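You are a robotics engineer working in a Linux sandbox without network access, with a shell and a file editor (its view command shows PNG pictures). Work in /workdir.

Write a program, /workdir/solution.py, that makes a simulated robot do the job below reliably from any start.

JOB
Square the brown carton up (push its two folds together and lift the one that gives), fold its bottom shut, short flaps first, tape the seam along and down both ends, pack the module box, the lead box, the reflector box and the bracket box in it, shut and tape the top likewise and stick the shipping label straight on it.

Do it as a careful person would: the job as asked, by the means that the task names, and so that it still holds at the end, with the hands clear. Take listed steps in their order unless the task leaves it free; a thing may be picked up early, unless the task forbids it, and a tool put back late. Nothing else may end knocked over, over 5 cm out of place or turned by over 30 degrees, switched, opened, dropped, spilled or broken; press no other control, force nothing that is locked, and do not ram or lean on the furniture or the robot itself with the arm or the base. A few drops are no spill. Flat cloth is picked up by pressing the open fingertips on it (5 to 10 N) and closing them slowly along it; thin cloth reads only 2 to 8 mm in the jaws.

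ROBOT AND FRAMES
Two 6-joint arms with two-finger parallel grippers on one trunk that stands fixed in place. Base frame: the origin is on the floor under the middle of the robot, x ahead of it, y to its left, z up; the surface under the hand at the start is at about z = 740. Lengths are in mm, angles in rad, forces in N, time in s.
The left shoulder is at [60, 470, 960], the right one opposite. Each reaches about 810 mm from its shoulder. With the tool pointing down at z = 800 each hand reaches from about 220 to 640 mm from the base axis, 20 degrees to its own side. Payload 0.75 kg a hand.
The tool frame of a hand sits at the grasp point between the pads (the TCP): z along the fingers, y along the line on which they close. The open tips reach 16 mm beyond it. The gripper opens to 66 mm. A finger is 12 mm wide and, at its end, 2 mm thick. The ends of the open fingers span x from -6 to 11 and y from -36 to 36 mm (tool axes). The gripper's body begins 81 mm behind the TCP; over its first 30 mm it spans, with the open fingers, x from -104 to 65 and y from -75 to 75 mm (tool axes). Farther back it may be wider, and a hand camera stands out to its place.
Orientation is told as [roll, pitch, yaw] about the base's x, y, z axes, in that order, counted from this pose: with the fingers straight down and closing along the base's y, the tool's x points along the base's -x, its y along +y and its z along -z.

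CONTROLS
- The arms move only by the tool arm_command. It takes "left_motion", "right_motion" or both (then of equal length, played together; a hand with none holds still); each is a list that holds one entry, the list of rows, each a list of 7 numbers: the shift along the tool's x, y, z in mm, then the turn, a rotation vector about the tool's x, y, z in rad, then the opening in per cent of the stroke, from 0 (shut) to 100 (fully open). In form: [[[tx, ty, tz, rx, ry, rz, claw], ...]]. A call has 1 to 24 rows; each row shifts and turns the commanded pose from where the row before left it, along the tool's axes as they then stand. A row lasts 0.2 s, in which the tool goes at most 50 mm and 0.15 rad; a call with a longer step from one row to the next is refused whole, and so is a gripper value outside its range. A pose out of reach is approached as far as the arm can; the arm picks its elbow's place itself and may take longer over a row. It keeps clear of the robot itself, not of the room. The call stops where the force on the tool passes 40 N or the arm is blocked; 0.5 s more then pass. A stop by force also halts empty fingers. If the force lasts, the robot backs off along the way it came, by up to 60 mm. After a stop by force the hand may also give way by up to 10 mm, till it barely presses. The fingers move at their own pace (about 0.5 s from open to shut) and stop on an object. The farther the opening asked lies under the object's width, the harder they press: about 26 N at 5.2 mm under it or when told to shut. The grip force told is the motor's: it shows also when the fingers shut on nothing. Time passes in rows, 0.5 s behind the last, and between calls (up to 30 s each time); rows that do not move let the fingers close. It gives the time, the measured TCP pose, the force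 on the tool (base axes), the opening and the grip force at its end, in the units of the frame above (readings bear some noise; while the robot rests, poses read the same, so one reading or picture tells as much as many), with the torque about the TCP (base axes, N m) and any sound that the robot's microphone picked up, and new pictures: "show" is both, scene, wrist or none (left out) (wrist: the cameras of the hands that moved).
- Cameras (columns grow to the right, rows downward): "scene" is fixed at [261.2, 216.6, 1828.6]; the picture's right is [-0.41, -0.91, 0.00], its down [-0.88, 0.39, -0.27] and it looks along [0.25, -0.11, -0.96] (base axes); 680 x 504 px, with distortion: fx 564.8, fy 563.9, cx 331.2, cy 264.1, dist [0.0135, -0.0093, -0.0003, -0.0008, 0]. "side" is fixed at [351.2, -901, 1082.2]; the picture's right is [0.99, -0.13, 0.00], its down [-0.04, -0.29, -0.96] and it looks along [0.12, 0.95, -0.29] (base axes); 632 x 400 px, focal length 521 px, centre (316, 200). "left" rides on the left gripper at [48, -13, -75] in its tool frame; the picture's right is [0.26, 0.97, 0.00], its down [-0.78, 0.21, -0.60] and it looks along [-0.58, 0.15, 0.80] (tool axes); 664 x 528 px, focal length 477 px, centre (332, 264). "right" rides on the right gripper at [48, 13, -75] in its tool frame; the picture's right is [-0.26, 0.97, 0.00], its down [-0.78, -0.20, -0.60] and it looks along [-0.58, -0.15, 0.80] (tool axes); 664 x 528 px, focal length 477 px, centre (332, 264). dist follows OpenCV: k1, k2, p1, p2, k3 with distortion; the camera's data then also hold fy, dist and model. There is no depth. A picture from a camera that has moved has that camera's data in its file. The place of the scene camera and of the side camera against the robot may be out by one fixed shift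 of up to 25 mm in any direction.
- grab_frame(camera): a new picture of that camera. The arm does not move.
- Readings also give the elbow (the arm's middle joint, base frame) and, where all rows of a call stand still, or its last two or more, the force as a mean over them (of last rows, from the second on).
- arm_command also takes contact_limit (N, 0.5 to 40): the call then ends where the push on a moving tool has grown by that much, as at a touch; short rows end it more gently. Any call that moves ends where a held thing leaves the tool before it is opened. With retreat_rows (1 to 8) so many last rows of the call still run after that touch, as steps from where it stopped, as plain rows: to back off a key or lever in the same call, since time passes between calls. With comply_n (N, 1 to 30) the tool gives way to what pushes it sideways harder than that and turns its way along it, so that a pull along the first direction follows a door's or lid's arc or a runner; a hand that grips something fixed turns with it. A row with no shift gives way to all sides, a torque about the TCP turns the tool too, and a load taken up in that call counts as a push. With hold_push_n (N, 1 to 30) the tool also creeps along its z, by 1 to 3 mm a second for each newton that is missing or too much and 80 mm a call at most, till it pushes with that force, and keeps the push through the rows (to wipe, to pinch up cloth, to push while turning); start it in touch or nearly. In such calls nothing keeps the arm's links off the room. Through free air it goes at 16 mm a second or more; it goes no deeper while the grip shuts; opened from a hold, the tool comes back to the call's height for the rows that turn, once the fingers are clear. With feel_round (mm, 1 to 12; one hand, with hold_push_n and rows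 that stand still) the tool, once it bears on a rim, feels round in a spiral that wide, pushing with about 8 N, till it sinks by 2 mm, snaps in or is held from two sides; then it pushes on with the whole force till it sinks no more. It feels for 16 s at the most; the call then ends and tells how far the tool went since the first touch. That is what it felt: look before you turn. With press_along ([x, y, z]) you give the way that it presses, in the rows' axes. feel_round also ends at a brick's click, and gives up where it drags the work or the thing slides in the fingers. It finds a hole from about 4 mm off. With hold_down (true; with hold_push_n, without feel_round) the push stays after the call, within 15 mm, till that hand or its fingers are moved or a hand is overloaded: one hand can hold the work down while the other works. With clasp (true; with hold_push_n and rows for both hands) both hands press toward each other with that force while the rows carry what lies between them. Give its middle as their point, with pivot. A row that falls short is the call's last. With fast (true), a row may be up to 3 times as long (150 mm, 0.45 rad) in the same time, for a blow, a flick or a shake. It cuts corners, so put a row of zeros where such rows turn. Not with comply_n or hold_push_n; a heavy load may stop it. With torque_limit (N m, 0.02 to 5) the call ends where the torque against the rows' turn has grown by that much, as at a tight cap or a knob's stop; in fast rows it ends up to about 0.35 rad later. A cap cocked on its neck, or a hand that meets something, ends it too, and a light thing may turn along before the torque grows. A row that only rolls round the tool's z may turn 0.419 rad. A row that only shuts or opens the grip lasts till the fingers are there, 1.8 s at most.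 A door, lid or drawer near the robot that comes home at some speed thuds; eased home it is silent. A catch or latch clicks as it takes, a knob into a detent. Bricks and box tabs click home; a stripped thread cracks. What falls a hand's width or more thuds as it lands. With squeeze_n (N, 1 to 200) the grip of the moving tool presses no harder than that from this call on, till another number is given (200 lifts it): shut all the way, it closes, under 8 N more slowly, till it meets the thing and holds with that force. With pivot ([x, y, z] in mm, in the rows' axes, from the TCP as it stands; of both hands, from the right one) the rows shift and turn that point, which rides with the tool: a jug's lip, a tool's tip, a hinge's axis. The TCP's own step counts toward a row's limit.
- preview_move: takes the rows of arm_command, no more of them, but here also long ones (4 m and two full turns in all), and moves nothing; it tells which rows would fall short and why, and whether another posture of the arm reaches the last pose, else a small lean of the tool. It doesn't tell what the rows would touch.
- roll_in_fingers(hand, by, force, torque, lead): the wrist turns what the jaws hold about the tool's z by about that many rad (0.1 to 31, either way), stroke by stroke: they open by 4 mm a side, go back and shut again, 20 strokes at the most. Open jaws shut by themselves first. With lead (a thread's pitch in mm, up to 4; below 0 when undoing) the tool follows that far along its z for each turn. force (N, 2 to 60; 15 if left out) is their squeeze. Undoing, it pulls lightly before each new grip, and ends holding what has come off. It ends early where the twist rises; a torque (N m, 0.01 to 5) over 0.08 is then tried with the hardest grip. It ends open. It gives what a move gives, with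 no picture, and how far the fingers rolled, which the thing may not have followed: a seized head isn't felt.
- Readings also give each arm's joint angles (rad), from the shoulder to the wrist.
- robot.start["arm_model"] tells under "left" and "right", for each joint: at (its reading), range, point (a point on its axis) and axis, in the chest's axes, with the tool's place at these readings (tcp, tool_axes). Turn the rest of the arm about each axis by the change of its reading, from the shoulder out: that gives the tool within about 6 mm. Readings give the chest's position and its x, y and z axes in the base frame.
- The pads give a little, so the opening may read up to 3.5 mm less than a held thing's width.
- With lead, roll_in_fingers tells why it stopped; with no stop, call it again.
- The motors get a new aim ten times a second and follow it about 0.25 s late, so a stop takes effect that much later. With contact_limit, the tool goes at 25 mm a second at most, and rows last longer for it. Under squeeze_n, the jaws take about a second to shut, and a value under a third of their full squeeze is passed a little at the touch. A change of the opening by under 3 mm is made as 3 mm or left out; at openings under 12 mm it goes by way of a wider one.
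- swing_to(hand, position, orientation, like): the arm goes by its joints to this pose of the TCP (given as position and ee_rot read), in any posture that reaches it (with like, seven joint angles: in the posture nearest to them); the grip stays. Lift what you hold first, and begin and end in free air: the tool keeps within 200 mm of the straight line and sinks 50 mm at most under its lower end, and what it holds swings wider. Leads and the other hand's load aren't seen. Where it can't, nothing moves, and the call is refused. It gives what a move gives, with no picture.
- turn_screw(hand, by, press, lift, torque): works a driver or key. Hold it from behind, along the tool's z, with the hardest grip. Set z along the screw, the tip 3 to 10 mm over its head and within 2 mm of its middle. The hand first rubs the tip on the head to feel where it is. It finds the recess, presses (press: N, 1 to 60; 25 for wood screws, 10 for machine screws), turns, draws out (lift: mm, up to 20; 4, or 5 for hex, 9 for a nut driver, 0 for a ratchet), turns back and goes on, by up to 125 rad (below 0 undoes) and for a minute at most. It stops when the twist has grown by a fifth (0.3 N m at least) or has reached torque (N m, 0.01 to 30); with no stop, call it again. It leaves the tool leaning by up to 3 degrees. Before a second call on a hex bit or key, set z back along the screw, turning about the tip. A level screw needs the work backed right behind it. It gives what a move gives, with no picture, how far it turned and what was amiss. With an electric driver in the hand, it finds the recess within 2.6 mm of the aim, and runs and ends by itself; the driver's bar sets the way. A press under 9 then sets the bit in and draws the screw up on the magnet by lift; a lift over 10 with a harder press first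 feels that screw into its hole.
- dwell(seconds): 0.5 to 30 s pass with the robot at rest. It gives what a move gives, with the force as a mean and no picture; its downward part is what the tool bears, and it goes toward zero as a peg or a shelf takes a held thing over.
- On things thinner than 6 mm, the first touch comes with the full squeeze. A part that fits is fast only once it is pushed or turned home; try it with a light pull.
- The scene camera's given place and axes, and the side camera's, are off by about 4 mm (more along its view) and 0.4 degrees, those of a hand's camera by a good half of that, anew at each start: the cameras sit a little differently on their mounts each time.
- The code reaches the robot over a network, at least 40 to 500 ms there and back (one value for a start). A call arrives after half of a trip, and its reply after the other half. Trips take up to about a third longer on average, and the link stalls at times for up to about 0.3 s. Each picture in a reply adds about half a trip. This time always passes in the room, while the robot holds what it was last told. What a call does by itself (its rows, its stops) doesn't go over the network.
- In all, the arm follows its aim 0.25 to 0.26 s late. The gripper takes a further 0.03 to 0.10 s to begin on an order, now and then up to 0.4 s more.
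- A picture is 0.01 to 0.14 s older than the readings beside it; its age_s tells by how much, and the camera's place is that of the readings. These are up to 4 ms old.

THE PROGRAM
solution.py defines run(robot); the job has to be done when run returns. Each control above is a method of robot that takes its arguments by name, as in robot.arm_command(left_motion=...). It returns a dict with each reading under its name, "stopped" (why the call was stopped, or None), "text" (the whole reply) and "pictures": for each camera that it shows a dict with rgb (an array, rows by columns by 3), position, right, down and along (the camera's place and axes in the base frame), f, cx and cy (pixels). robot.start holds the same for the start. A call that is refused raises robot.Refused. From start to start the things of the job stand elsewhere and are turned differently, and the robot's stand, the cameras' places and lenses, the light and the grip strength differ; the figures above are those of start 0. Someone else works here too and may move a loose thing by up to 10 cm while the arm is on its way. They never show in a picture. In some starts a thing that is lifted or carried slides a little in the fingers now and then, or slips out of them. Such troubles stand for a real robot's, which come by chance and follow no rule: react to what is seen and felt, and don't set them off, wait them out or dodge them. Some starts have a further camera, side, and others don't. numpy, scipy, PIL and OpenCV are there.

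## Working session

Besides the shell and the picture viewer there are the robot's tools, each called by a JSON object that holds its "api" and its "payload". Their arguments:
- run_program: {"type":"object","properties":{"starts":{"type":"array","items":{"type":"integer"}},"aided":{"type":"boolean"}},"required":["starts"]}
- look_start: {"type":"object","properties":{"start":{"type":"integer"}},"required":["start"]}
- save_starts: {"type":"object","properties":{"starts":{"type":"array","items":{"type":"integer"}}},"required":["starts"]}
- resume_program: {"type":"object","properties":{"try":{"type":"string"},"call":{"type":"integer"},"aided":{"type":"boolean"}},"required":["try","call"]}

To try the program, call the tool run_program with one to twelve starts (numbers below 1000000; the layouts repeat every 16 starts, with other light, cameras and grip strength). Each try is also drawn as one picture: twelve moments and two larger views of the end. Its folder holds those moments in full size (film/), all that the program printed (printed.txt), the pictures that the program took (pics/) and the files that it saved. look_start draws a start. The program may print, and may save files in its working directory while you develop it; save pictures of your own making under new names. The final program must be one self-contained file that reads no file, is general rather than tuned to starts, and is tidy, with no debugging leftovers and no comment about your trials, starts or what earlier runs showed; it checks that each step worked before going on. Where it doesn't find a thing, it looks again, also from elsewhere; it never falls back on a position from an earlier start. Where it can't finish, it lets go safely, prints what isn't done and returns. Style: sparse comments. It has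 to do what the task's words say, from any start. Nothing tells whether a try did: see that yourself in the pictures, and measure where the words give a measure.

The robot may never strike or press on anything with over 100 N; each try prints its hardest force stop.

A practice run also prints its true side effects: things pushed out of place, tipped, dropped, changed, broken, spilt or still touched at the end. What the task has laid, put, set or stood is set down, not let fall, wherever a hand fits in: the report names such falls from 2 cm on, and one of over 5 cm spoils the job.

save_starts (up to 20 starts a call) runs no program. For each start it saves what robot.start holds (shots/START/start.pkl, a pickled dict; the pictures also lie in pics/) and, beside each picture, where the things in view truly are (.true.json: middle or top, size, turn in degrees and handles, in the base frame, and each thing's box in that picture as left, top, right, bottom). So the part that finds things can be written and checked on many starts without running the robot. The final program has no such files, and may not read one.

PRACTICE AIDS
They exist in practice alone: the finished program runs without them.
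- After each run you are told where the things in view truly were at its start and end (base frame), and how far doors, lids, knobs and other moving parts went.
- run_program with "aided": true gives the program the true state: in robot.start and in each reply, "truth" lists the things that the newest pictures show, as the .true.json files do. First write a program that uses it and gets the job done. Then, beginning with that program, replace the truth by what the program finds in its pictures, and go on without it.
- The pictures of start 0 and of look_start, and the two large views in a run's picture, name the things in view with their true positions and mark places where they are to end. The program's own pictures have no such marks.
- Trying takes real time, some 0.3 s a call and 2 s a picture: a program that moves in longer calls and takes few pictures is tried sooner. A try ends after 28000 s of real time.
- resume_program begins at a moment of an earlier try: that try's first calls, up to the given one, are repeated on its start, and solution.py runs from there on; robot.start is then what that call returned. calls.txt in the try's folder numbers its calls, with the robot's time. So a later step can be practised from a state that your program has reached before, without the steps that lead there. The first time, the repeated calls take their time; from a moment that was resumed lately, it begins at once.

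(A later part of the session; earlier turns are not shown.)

```bash
cd /workdir && cat src/e_things.py src/e_zhandle.py
```

```text
# ---------------------------------------------------------------- the things of the job

BOXES = {"module box": (150, 58, 36), "lead box": (80, 55, 30),
         "reflector box": (70, 52, 22), "bracket box": (76, 44, 32)}
# hue from, hue to, least saturation
TINTS = {"module box": (17, 37, 0.52), "lead box": (41, 66, 0.42), "reflector box": (-18, 14, 0.4),
         "bracket box": (210, 242, 0.42), "tape gun": (-18, 14, 0.42)}
# the white panel that parts a box's colour
PRINT_WIDTH = 30
WEIGHTS = {"module box": 1.5, "lead box": 0.6, "reflector box": 0.3, "bracket box": 0.6, "tape gun": 3.5, "label": 0.0}
ROLLER, ROLL, HANDLE = vec(142, -50, 0), vec(37, 9.5, 0), vec(-88.5, -18, 0)
GUN_LEVEL, LABEL_LEVEL = 29.0, 75.0
LABEL = (114, 76, 0.4)
BOARD, BOARD_LEAN = (427, 305), rad(30)
CARD_THICK = 3.4
# heights of the long flaps' hinges, standing on the open top flaps and on the shut bottom
BOTTOM_UP, UPRIGHT = FLAP + HEIGHT, HEIGHT + CARD_THICK / 2


def gun_solids(T):
    return [Solid(T @ pose(ROLL), (106, 106, 58), 53), Solid(T @ pose(HANDLE), (130, 22, 34)),
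            Solid(T @ pose(ROLLER), (24, 24, 54), 12), Solid(T @ pose((108, -22, 0), rot_z(-0.6)), (85, 44, 54))]


def gun_red(T, view):
    """What shows of its handle and hub; on its back a plate covers part of each."""
    if apply(inv(T), view.T[:3, 3])[2] < -150:
        return [Solid(T @ pose(HANDLE - 9 * EX), (111, 19, 28), 3), Solid(T @ pose((36, 34, -24)), (50, 19, 2), 9)]
    return [Solid(T @ pose(HANDLE), (129, 22, 34), 3), Solid(T @ pose(ROLL + 24.5 * EZ), (72, 72, 2), 36)]


def ways_to_lie(name):
    """A thing's sizes and its poses over a place on the table. The gun may also stand on its roll and handle."""
    if name == "tape gun":
        return [(None, pose(GUN_LEVEL * EZ)), (None, pose((GUN_LEVEL - 3) * EZ, rot_x(np.pi))),
                (None, pose(48.5 * EZ, rot_x(-np.pi / 2) @ rot_z(rad(-21))))]
    if name == "label":
        return [(vec(*LABEL), pose(LABEL_LEVEL * EZ))]
    a, b, c = BOXES[name]
    return [(vec(*size), pose(size[2] / 2 * EZ)) for size in ((a, b, c), (a, c, b), (b, c, a))]


def with_roll(view, hidden, guesses, lie):
    """Those guesses at the gun's place that have its roll where the picture is orange or red."""
    warm = view.tinted(-18, 48, 0.42) | hidden
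    rolls = [view.shade(gun_solids(planar(*x) @ lie)[:1]) for x in guesses]
    return [x for x, roll in zip(guesses, rolls) if warm[roll].sum() > 0.3 * roll.sum()]


def board_plate(T, thick=4.0):
    return [Solid(T @ pose(R=rot_y(BOARD_LEAN)) @ pose((thick / 2, 0, BOARD[1] / 2)), (thick, *BOARD))]


class Carton:
    """Where the carton is and how it is folded. Its frame has x along the seam and z toward the open end.

    Sides 0 to 3 face +y, -x, -y and +x. Angles are in degrees.
    """

    def __init__(self, place, level=BOTTOM_UP, angle=90.0, lying=False, short=0.0, long=0.0):
        self.place, self.level, self.angle, self.lying = place, level, angle, lying
        self.short, self.long = short, long

    def but(self, **changes):
        return Carton(**{**vars(self), **changes})

    def facing_away(self):
        """The same carton with its x pointing away from the robot."""
        return self.but(place=self.place @ pose(R=rot_z(np.pi * (self.place[0, 0] < 0))))

    def frame(self):
        """A lying carton's place is the middle of the wall beneath, with x toward its top flaps."""
        if not self.lying:
            return self.place
        a = rad(self.angle)
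        return self.place @ pose((RIM_X, -WIDTH / 2 * np.cos(a), WIDTH / 2 * np.sin(a) + CARD_THICK),
                                 np.column_stack([-EY, EZ, -EX]))

    def top(self):
        """A frame in the middle of the shut flaps' upper face."""
        return self.place @ pose((0, 0, self.level + CARD_THICK / 2))

    def corner(self, k):
        a = rad(self.angle)
        ahead = LENGTH / 2 * (1 - 2 * (k % 2)) + WIDTH / 2 * np.cos(a)
        return vec(ahead, WIDTH / 2 * np.sin(a), 0) * (1 - 2 * (k % 4 // 2))

    def wall(self, k):
        """A frame at the foot of a side, in the middle of the card, with x inward."""
        a, b = self.corner(k), self.corner(k + 1)
        along = unit(a - b)
        inward = np.cross(along, EZ)
        return self.frame() @ pose((a + b - CARD_THICK * inward) / 2, np.column_stack([inward, along, EZ]))

    def flap(self, k, fold):
        """A frame in a flap's hinge, with z along the flap and x out of its inner face."""
        return self.wall(k) @ pose((0, 0, self.level - 4 * (k % 2)), rot_y(rad(fold)))

    def panels(self, thick=CARD_THICK, sides=range(4)):
        """Walls and flaps, thickened outward."""
        found, out = [], (CARD_THICK - thick) / 2
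        for k in sides:
            span, fold = (WIDTH, self.short) if k % 2 else (LENGTH, self.long)
            overlap = 2 * CARD_THICK * np.sin(rad(self.angle))
            found += [Solid(self.wall(k) @ pose((out, 0, self.level / 2)), (thick, span + overlap, self.level)),
                      Solid(self.flap(k, fold) @ pose((out, 0, FLAP / 2)), (thick, span - 6, FLAP))]
        return found

    def seen(self):
        floor = [Solid(self.place @ pose((0, 0, 4)), (LENGTH, WIDTH, 8))] * int(self.level == UPRIGHT)
        return self.panels() + floor

    def bulk(self, spare=0.0):
        T = self.place
        corners = apply(inv(T), np.vstack([panel.corners() for panel in self.panels()]))
        low, high = corners.min(0), corners.max(0)
        return Solid(T @ pose((low + high) / 2), high - low + 2 * spare)

    def cover(self):
        """Solids that cover it in a picture, with all that is in it."""
        if self.long > -20:
            return [self.bulk()]
        return self.panels(14) + [self.but(long=0.0).bulk()]


def flat_values(T):
    return vec(T[0, 3], T[1, 3], heading(T))


class Job:
    """What is known of the table, and the looking that keeps it up to date."""

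    def __init__(self, rig):
        self.rig = rig
        self.rng = np.random.default_rng(1)
        self.carton = self.board = self.edge = self.span = self.feeder = self.label = None
        self.places, self.sizes = {}, {name: vec(*size) for name, size in {**BOXES, "label": LABEL}.items()}
        self.loose = ["tape gun", "label", *BOXES]
        self.packed = {}
        self.held = {}
        self.way_back = {}
        self.last_seen, self.doubted = {}, {}
        self.gun_home, self.gun_dropped, self.strip_laid = None, False, False

    def body(self, name, T):
        return gun_solids(T) if name == "tape gun" else [Solid(T, self.sizes[name])]

    def things(self, *skip):
        feeder = [Solid(self.feeder @ pose((36, 0, -LABEL_LEVEL / 2)), (112, 124, LABEL_LEVEL))] if self.feeder is not None else []
        return feeder + [solid for name, T in self.places.items() if name not in skip
                         for solid in ([Solid(T, LABEL + vec(6, 6, 20))] if name == "label" else self.body(name, T))]

    def solids(self, *skip):
        """All that stands on the table but the carton."""
        return self.things(*skip) + board_plate(self.board, 120.0)

    def in_hands(self, skip=None):
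        return [solid for arm, (name, hold) in self.held.items() if arm is not skip
                for solid in self.body(name, arm.place() @ inv(hold))]

    def take_up(self, arm, name, hold):
        """Notes that a hand holds a thing; hold is the tool's pose in the thing's frame."""
        self.held[arm] = name, hold
        self.places.pop(name, None)
        arm.carried = surface(self.body(name, inv(hold)))
        arm.load = [(-WEIGHTS[name] * EZ, apply(inv(hold), (15 * (name == "tape gun"), 0, 0)))]

    def let_go(self, arm):
        self.held.pop(arm, None)
        arm.carried, arm.load = np.zeros((0, 3)), []

    def lose(self, arm):
        name, hold = self.held[arm]
        self.last_seen[name] = np.r_[(arm.place() @ inv(hold))[:2, 3], TABLE]
        self.gun_dropped |= name == "tape gun"
        self.let_go(arm)

    def check_grip(self, arm):
        name, hold = self.held[arm]
        if arm.width < 12:
            self.lose(arm)
            raise Failed(f"the {name} has slipped out of the fingers")

    def put_back(self, arm):
        """Sets what a hand holds down where it came from."""
        name, hold = self.held[arm]
        places, opening = self.way_back[arm]
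        way = [T @ hold for T in places[1:]]
        self.go(arm, posture_for(arm, way[::-1], arm.aim, -(name == "tape gun"))[1])
        self.rig.play({arm: way[::-1]})
        self.let_go(arm)
        self.rig.grip(arm, opening)
        self.places[name] = places[0]
        self.rig.move(arm, way[0] @ pose((0, 0, -60)), step=12)

    def go(self, arm, posture, opening=None):
        """Takes an arm through free air to a posture."""
        if opening is not None and abs(arm.claw * STROKE / 100 - opening) > 1:
            self.rig.grip(arm, opening)
        carton = self.carton.panels() if self.carton.long < -20 else [self.carton.bulk()]
        # The gun's weight would twist it in fingers that point up or down.
        level = arm in self.held and self.held[arm][0] == "tape gun"
        check(any(travel(self.rig, arm, posture, self.solids() + self.in_hands(arm) + carton, level) for _ in range(3)),
              f"the {arm.name} arm has come to another posture")

    def park(self, *arms):
        for arm in arms or self.rig.arms:
            if arm not in self.held and np.abs(arm.aim - parked(arm)).max() > 0.05:
                self.go(arm, parked(arm))

    def peek(self, arm, target, directions, distance=260.0):
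        """A hand camera's picture of the target; directions list (azimuth, tilt) as for lean, best first."""
        options = []
        for k, (azimuth, tilt) in enumerate(directions):
            for spin in (180, 0, 90, 270):
                T = aim_camera(arm, target - distance * lean(azimuth, tilt), target, rad(azimuth + spin + 1))
                options.append((k / 4, [T], None))
        solids = self.solids() + self.in_hands() + [self.carton.bulk(), TOP] + arm_solids(self.rig.other(arm))
        self.go(arm, choose(arm, options, OPEN_HAND, solids, 40)[1], STROKE)
        self.rig.wait(0.5)
        return self.rig.look(arm)

    def overlook(self, arm, target):
        """A picture of the target from above, on the arm's side of it."""
        toward = azimuth_of(target - arm.shoulder)
        return self.peek(arm, target, [(toward + turn, tilt) for tilt in (30, 45, 15) for turn in (0, 30, -30)], 330)

    def hidden(self, view, solids):
        arms = [solid for arm in self.rig.arms if arm is not view.arm for solid in arm_solids(arm)]
        return grown(view.shade(arms + [PLATE]), 4) | grown(view.shade(solids), 2) | view.fingers()

    def on_table(self, point):
        return self.edge - 20 < point[0] < self.edge + 560 and abs(point[1]) < 720

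    def patches(self, view, name):
        """Where a picture has this thing's colour, the middles of those patches, and where it could be hidden."""
        alike = [] if name == "label" else self.things(name, "label") + self.in_hands()
        hidden = self.hidden(view, alike + self.carton.cover())
        gap = PRINT_WIDTH * view.focal[0] / (view.T[2, 3] - TABLE - 30) * (name in BOXES)
        return *blobs((view.pale() if name == "label" else view.tinted(*TINTS[name])) & ~hidden, 120, gap), hidden

    def sight(self, view, name, in_sight=0.6):
        """Looks for a thing in a picture, first where it was. Tells whether it is found."""
        mask, middles, hidden = self.patches(view, name)
        trials = [(size, lie, None, 0.8) for size, lie in ways_to_lie(name)]
        if name in self.places:
            start = flat_values(self.places[name])
            trials.insert(0, (self.sizes.get(name), inv(planar(*start)) @ self.places[name], [start], in_sight))
        best, found = 0.82, None
        for size, lie, starts, least in trials:
            def shape(x):
                return gun_red(planar(*x) @ lie, view) if size is None else [Solid(planar(*x) @ lie, size)]

            if starts is None:
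                parts = [solid.T[:3, 3] for solid in shape(np.zeros(3))]
                points = [(view.on_plane(middle, part[2]), part) for middle in middles for part in parts]
                yaws = rad(np.arange(-180, 180, 15) if size is None else np.arange(-90, 90, 30))
                starts = [vec(*(p - rot_z(yaw) @ part)[:2], yaw) for p, part in points if self.on_table(p) for yaw in yaws]
                if size is None:
                    starts = with_roll(view, hidden, starts, lie)
            fit, share, x = best_fit(view, mask, hidden, shape, starts, (30, 30, 0.5), 3)
            fit += 0.08 * (lie[2, 2] < 0.5) - 0.04 * (name in BOXES and size[2] > BOXES[name][2])
            if fit > best and share > least:
                best, found = fit + 0.01, (size, planar(*x) @ lie)
            if found and (best > 0.9 or name not in BOXES):
                break
        if found:
            self.note(view, name, *found)
        return bool(found)

    def note(self, view, name, size, place):
        before, self.places[name], self.last_seen[name] = self.places.get(name), place, place[:3, 3]
        if name == "tape gun":
            moved_by_others = before is not None and apart(before, place)[0] > 50
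            if self.gun_home is None or moved_by_others:
                self.gun_home = place
        elif name in BOXES:
            self.sizes[name] = size
        else:
            self.places[name] = self.feeder = toward_feeder(view, place)

    def sight_carton(self, view, expected, free=(), wide=True):
        """Fits each of these cartons to a picture, with some of its angles free. Gives the best, or None."""
        mask = cv2.GaussianBlur(view.warmth(), (0, 0), 0.7) > 0.052
        if self.label is not None:
            mask |= blobs(view.pale() & ~view.shade(board_plate(self.board)), 300)[0]
        hidden = self.hidden(view, self.things("label") + self.in_hands() + board_plate(self.board))
        spread = (30, 30, 0.3, *[15] * len(free))
        shifts = [np.r_[dx, dy, rad(turn), [0] * len(free)] for dx in range(-120, 121, 40)
                  for dy in range(-120, 121, 40) for turn in (-40, -20, 0, 20, 40)]
        best = (0.88, None)
        for steps in ([0], shifts)[:1 + wide]:
            for carton in expected:
                def moved(x):
                    return carton.but(place=planar(*x[:3]), **dict(zip(free, x[3:])))

                first = np.r_[flat_values(carton.place), [getattr(carton, name) for name in free]]
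                fit, share, x = best_fit(view, mask, hidden, lambda v: moved(v).seen(),
                                         [first + step for step in steps], spread, 4)
                if fit > best[0] and share > (0.3 if wide else 0.12 * (view.arm is None)):
                    best = (fit, moved(x))
            if best[0] > 0.93:
                break
        return best[1]

    def sight_fixtures(self, view):
        """Finds the table's edges and the instruction board."""
        xs, ys = np.arange(120, 700, 2.0), np.arange(-800, 800, 4.0)
        top = view.flatten(pose((0, 0, TABLE)), xs, ys, np.float32(view.tinted(185, 240, 0.09)))
        self.edge = xs[np.argmax(np.convolve(top[:, np.abs(ys) < 450].mean(1) > 0.25, np.ones(10))[9:] > 9.5)]
        self.span = ys[top[xs > self.edge].mean(0) > 0.2][[0, -1]]
        guesses = [vec(self.edge + dx, y, 0) for dx in (440, 490, 540) for y in range(-200, 201, 80)]
        fit, _, x = best_fit(view, blobs(view.pale(), 6000)[0], self.hidden(view, []),
                             lambda v: board_plate(planar(*v)), guesses, (40, 60, 0.2))
        check(fit > 0.75, "the instruction board is not in sight")
        self.board = planar(*x)

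    def doubt(self, name, place):
        """Calls for another look at a thing, unless that has found it at this very place before."""
        before, self.doubted[name] = self.doubted.get(name), place
        check(before is not None and apart(before, place)[0] < 8, f"the {name} was moved")

    def still_there(self, view, name):
        """How well a picture shows a thing where it was, and how much of that place is in sight."""
        T, (mask, _, hidden) = self.places[name], self.patches(view, name)
        return agreement(view, gun_red(T, view) if name == "tape gun" else self.body(name, T), mask, hidden)

    def glance(self):
        """Makes sure, from where the arms are, that nothing has been moved meanwhile."""
        view = self.rig.look()
        for name, T in [(name, self.places[name]) for name in self.loose if name in self.places]:
            fit, share = self.still_there(view, name)
            if fit < 0.7 and self.sight(view, name, 0.85):
                check(apart(T, self.places[name])[0] < 25, f"the {name} was moved")
            elif fit < 0.3 and share > 0.6:
                self.doubt(name, T)
        seen = self.sight_carton(view, [self.carton], wide=False)
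        if seen is None:
            seen = self.sight_carton(view, [self.carton])
        if seen is not None and apart(seen.place, self.carton.place)[0] > 25:
            self.doubt("carton", self.carton.place)

    def find(self, name, view):
        """Finds a thing in the scene picture or, failing that, with the hands' cameras.
        One that the carton hides is taken to be where it was last seen, till a hand misses it there."""
        if self.sight(view, name) or name in self.places and self.still_there(view, name)[1] < 0.6:
            return
        spots = [vec(self.edge + dx, y, TABLE) for y in (300, -300, 500, -500, 100, -100) for dx in (120, 300)]
        last = self.last_seen.get(name)
        for spot in spots if last is None else [last] + sorted(spots, key=lambda spot: np.linalg.norm(spot - last)):
            arm = self.rig.left if spot[1] > 0 else self.rig.right
            try:
                found = arm not in self.held and self.sight(self.overlook(arm, spot), name)
            except Failed:
                continue
            self.park(arm)
            if found:
                return
        raise Failed(f"the {name} is nowhere in sight")

    def survey(self, *expected, free=(), wanted=()):
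        """Stands back and looks at the whole table. The carton has to be one of those expected."""
        self.park()
        view, expected = self.rig.look(), expected or [self.carton]
        for _ in range(2):
            for name in self.loose:
                self.sight(view, name)
            seen = self.sight_carton(view, expected, free)
            if seen is None or apart(seen.place, self.carton.place)[0] < 25:
                break
            self.carton = seen
        for arm in self.rig.arms:
            if seen is None and arm not in self.held:
                seen = self.sight_carton(self.overlook(arm, self.carton.bulk().T[:3, 3]), expected, free)
                self.park(arm)
        check(seen, "the carton is not as it should be")
        self.carton = seen
        for name in wanted:
            self.find(name, view)


def toward_feeder(view, T):
    """The label's frame, turned so that its x points to the dark feeder under it."""
    ends = [view.flatten(T, side * np.arange(63.0, 78, 3), np.arange(-40.0, 41, 8)).mean() for side in (1, -1)]
    return T if ends[0] <= ends[1] else T @ pose(R=rot_z(np.pi))


def take_stock(job):
    job.sight_fixtures(job.rig.look())
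    job.survey(wanted=job.loose)


# ---------------------------------------------------------------- handling loose things

GUN_HOLD = pose((-39, -18, -3), stance(0, 0, 180))
GUN_OPENING = 46.0
GUN_POINTS = surface(gun_solids(pose()))


def on_edge(gun):
    return abs(gun[2, 2]) < 0.5


def holds_for(size):
    """Tool poses in a box's frame, with the fingers on two sides near its top, and their costs."""
    found = []
    for turn in (0, 90, 180, 270):
        if size[1 - turn // 90 % 2] < STROKE - 5:
            for pitch in (0, 15, -15, 30, -30, 42, -42):
                R = rot_z(rad(turn)) @ rot_y(rad(pitch)) @ DOWN
                found.append((abs(pitch) / 50, tip_at((0, 0, size[2] / 2 - min(15 + abs(pitch) / 10, size[2] - 7)), R)))
    return found


def width_in(size, hold):
    return np.abs(hold[:3, 1]) @ size


def reaching(T):
    return [T @ pose((0, 0, -70)), T, shifted(T, 50 * EZ)]


def grasps_for(job, name, solids):
    """The ways in which a hand can take a box, with their costs."""
    found = []
    for arm in job.rig.arms:
        for cost, hold in holds_for(job.sizes[name]):
            try:
                cost, _, posture = rate(arm, [(cost, reaching(job.places[name] @ hold), None)], OPEN_HAND, solids + [TOP], 10)
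                found.append((cost, (arm, hold, posture)))
            except Failed:
                continue
    return found


def way_down(T):
    return [T, T] + line(T, shifted(T, 50 * EZ), 8), STROKE


def take_box(job, name, arm, hold, posture):
    rig, before = job.rig, job.places[name]
    job.go(arm, posture, STROKE)
    rig.settle(arm)
    if not job.sight(rig.look(arm), name, 0.35):
        job.doubt(name, before)
    check(apart(before, job.places[name])[0] < 15, f"the {name} was moved")
    grasp = min((job.places[name] @ pose(R=rot_z(yaw)) @ hold for yaw in (0, np.pi)), key=lambda T: apart(T, arm.goal())[1])
    rig.move(arm, grasp @ pose((0, 0, -28)), step=12)
    rig.settle(arm, within=1.0)
    if job.still_there(rig.look(arm), name)[0] < 0.7:
        job.doubt(name, job.places[name])
    rig.move(arm, grasp, step=5, contact_limit=20)
    check(arm.miss() @ grasp[:3, 2] > -8, f"a finger has come down on the {name}")
    if abs(rig.grip(arm, 0) - width_in(job.sizes[name], hold) + 1) > 4:
        rig.grip(arm, STROKE)
        del job.places[name]
        raise Failed(f"the fingers have not met the {name}")
    job.take_up(arm, name, hold)
    job.way_back[arm] = way_down(grasp @ inv(hold))
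    rig.move(arm, shifted(grasp, 50 * EZ), step=8)
    job.check_grip(arm)


def pinch_gun(job, grasp, posture):
    rig, arm = job.rig, job.rig.right
    width = 34 if on_edge(job.places["tape gun"]) else 22
    opening = width + GUN_OPENING - 22
    job.go(arm, posture, opening)
    job.glance()
    rig.move(arm, grasp @ pose((0, 0, -35)), step=15)
    rig.settle(arm)
    rig.move(arm, grasp, step=7)
    if abs(rig.grip(arm, 0) - width - 0.5) > 5.5:
        rig.grip(arm, opening)
        rig.move(arm, reaching(grasp)[0])
        raise Failed("the fingers have not met the gun's handle")
    return opening


def gun_head(T):
    """The gun without its handle and with its roll a little short, to be kept clear of by a hand."""
    return [Solid(T @ pose(ROLL), (94, 94, 50), 47), *gun_solids(T)[2:]]


def plan_slide(job, carton, target):
    """The right hand's way to slide the gun over the table to this place."""
    here, solids = job.places["tape gun"], job.solids("tape gun") + [carton.bulk()]
    check(here[2, :3] @ target[2, :3] > 0.9, "the gun lies another way up")
    check(room(line(here, target, 15), GUN_POINTS, solids) > min(8.0, room([here], GUN_POINTS, solids) - 2), "the gun's way is barred")
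    options = []
    for tilt, roll in product((0, 20, -20, 36, -36), (180, 0)):
        grip = GUN_HOLD[:3, 3] - 50 * EX * (tilt < 0 or on_edge(here))
        first, last = (pose(apply(T, grip), stance(np.degrees(heading(T)), tilt, roll)) for T in (here, target))
        way = reaching(first)[:2] + reaching(last)[1::-1]
        options.append((abs(tilt) / 10, way, way))
    return rate(job.rig.right, options, np.vstack([BODY, finger_points(GUN_OPENING)]), solids, 10,
                [gun_head(T) for T in (here, here, target, target)])


def slide_gun(job, target):
    rig, arm = job.rig, job.rig.right
    _, way, posture = plan_slide(job, job.carton, target)
    opening = pinch_gun(job, way[1], posture)
    job.places["tape gun"] = target
    try:
        rig.move(arm, way[2], step=6, turn=0.04)
    finally:
        rig.grip(arm, opening)
    rig.move(arm, way[3], step=12)


def gun_places(job):
    return [job.gun_home] + [planar(x, y, 0, TABLE + GUN_LEVEL) for x in (470, 500, 440) for y in range(-270, -481, -30)]


def plan_aside(job, name, focus):
    """A place for a loose thing away from the focus, and the work that takes it there."""
    here, points = job.places[name], surface(job.body(name, pose()))
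    solids = job.solids(name) + [job.carton.bulk()]
    if name == "tape gun":
        def plan(T):
            return plan_slide(job, job.carton, T)[0], (T, lambda: slide_gun(job, T))

        places = gun_places(job)
    else:
        arm, hold, posture = cheapest(lambda grasp: (0, grasp), grasps_for(job, name, solids))

        def carry(T):
            take_box(job, name, arm, hold, posture)
            job.way_back[arm] = way_down(T)
            job.put_back(arm)

        def plan(T):
            cost, _, there = rate(arm, [(0, reaching(T @ hold), None)], OPEN_HAND, solids + [TOP])
            return cost + 2 * (there[4] * posture[4] < 0), (T, lambda: carry(T))

        places = [planar(x, arm.side * y, heading(here) + rad(turn), here[2, 3]) for x in np.arange(max(300, job.edge + 40), 540, 30)
                  for y in range(280, 601, 40) for turn in (0, 45, -45, 90)]
    candidates = []
    for T in places:
        x, y, _ = apply(T, points).T
        spare = room([T], points, solids)
        if spare > 20 and x.min() > job.edge - 30 * (name == "tape gun") + 15 and job.span[0] + 20 < y.min() and y.max() < job.span[1] - 20:
            candidates.append((3 * max(0.0, 1 - room([T], points, focus) / 280) + 3 * max(0.0, 1 - spare / 70) ** 2
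                               + abs(T[0, 3] - 430) / 250 + apart(here, T)[1] / 4, T))
    return cheapest(plan, candidates)


def with_room(job, plan, easy=np.inf, about=None):
    """Gives plan(job), whose first item is its cost. Where that fails or is not easy, things near the carton,
    or near the thing that it is about, are first put aside."""
    def trial(names):
        places, works = dict(job.places), []
        try:
            for name in names:
                job.places[name], work = plan_aside(job, name, [middle])
                works.append(work)
            found = plan(job)
            return max(found[0] - easy, 0.0), (found, names, works)
        finally:
            job.places = places

    middle = job.body(about, job.places[about])[0] if about else job.carton.bulk()
    near = sorted((name for name in job.loose if name in job.places and name not in ("label", about)),
                  key=lambda name: distances(job.body(name, job.places[name]), middle.points(40)).min())
    near.sort(key=lambda name: name == "tape gun")
    found, names, works = cheapest(trial, [(0.7 * n, names) for n in range(4) for names in combinations(near, n)])
    for name, work in zip(names, works):
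        work()
    if names:
        job.survey(wanted=names)
    return plan(job) if names else found
```

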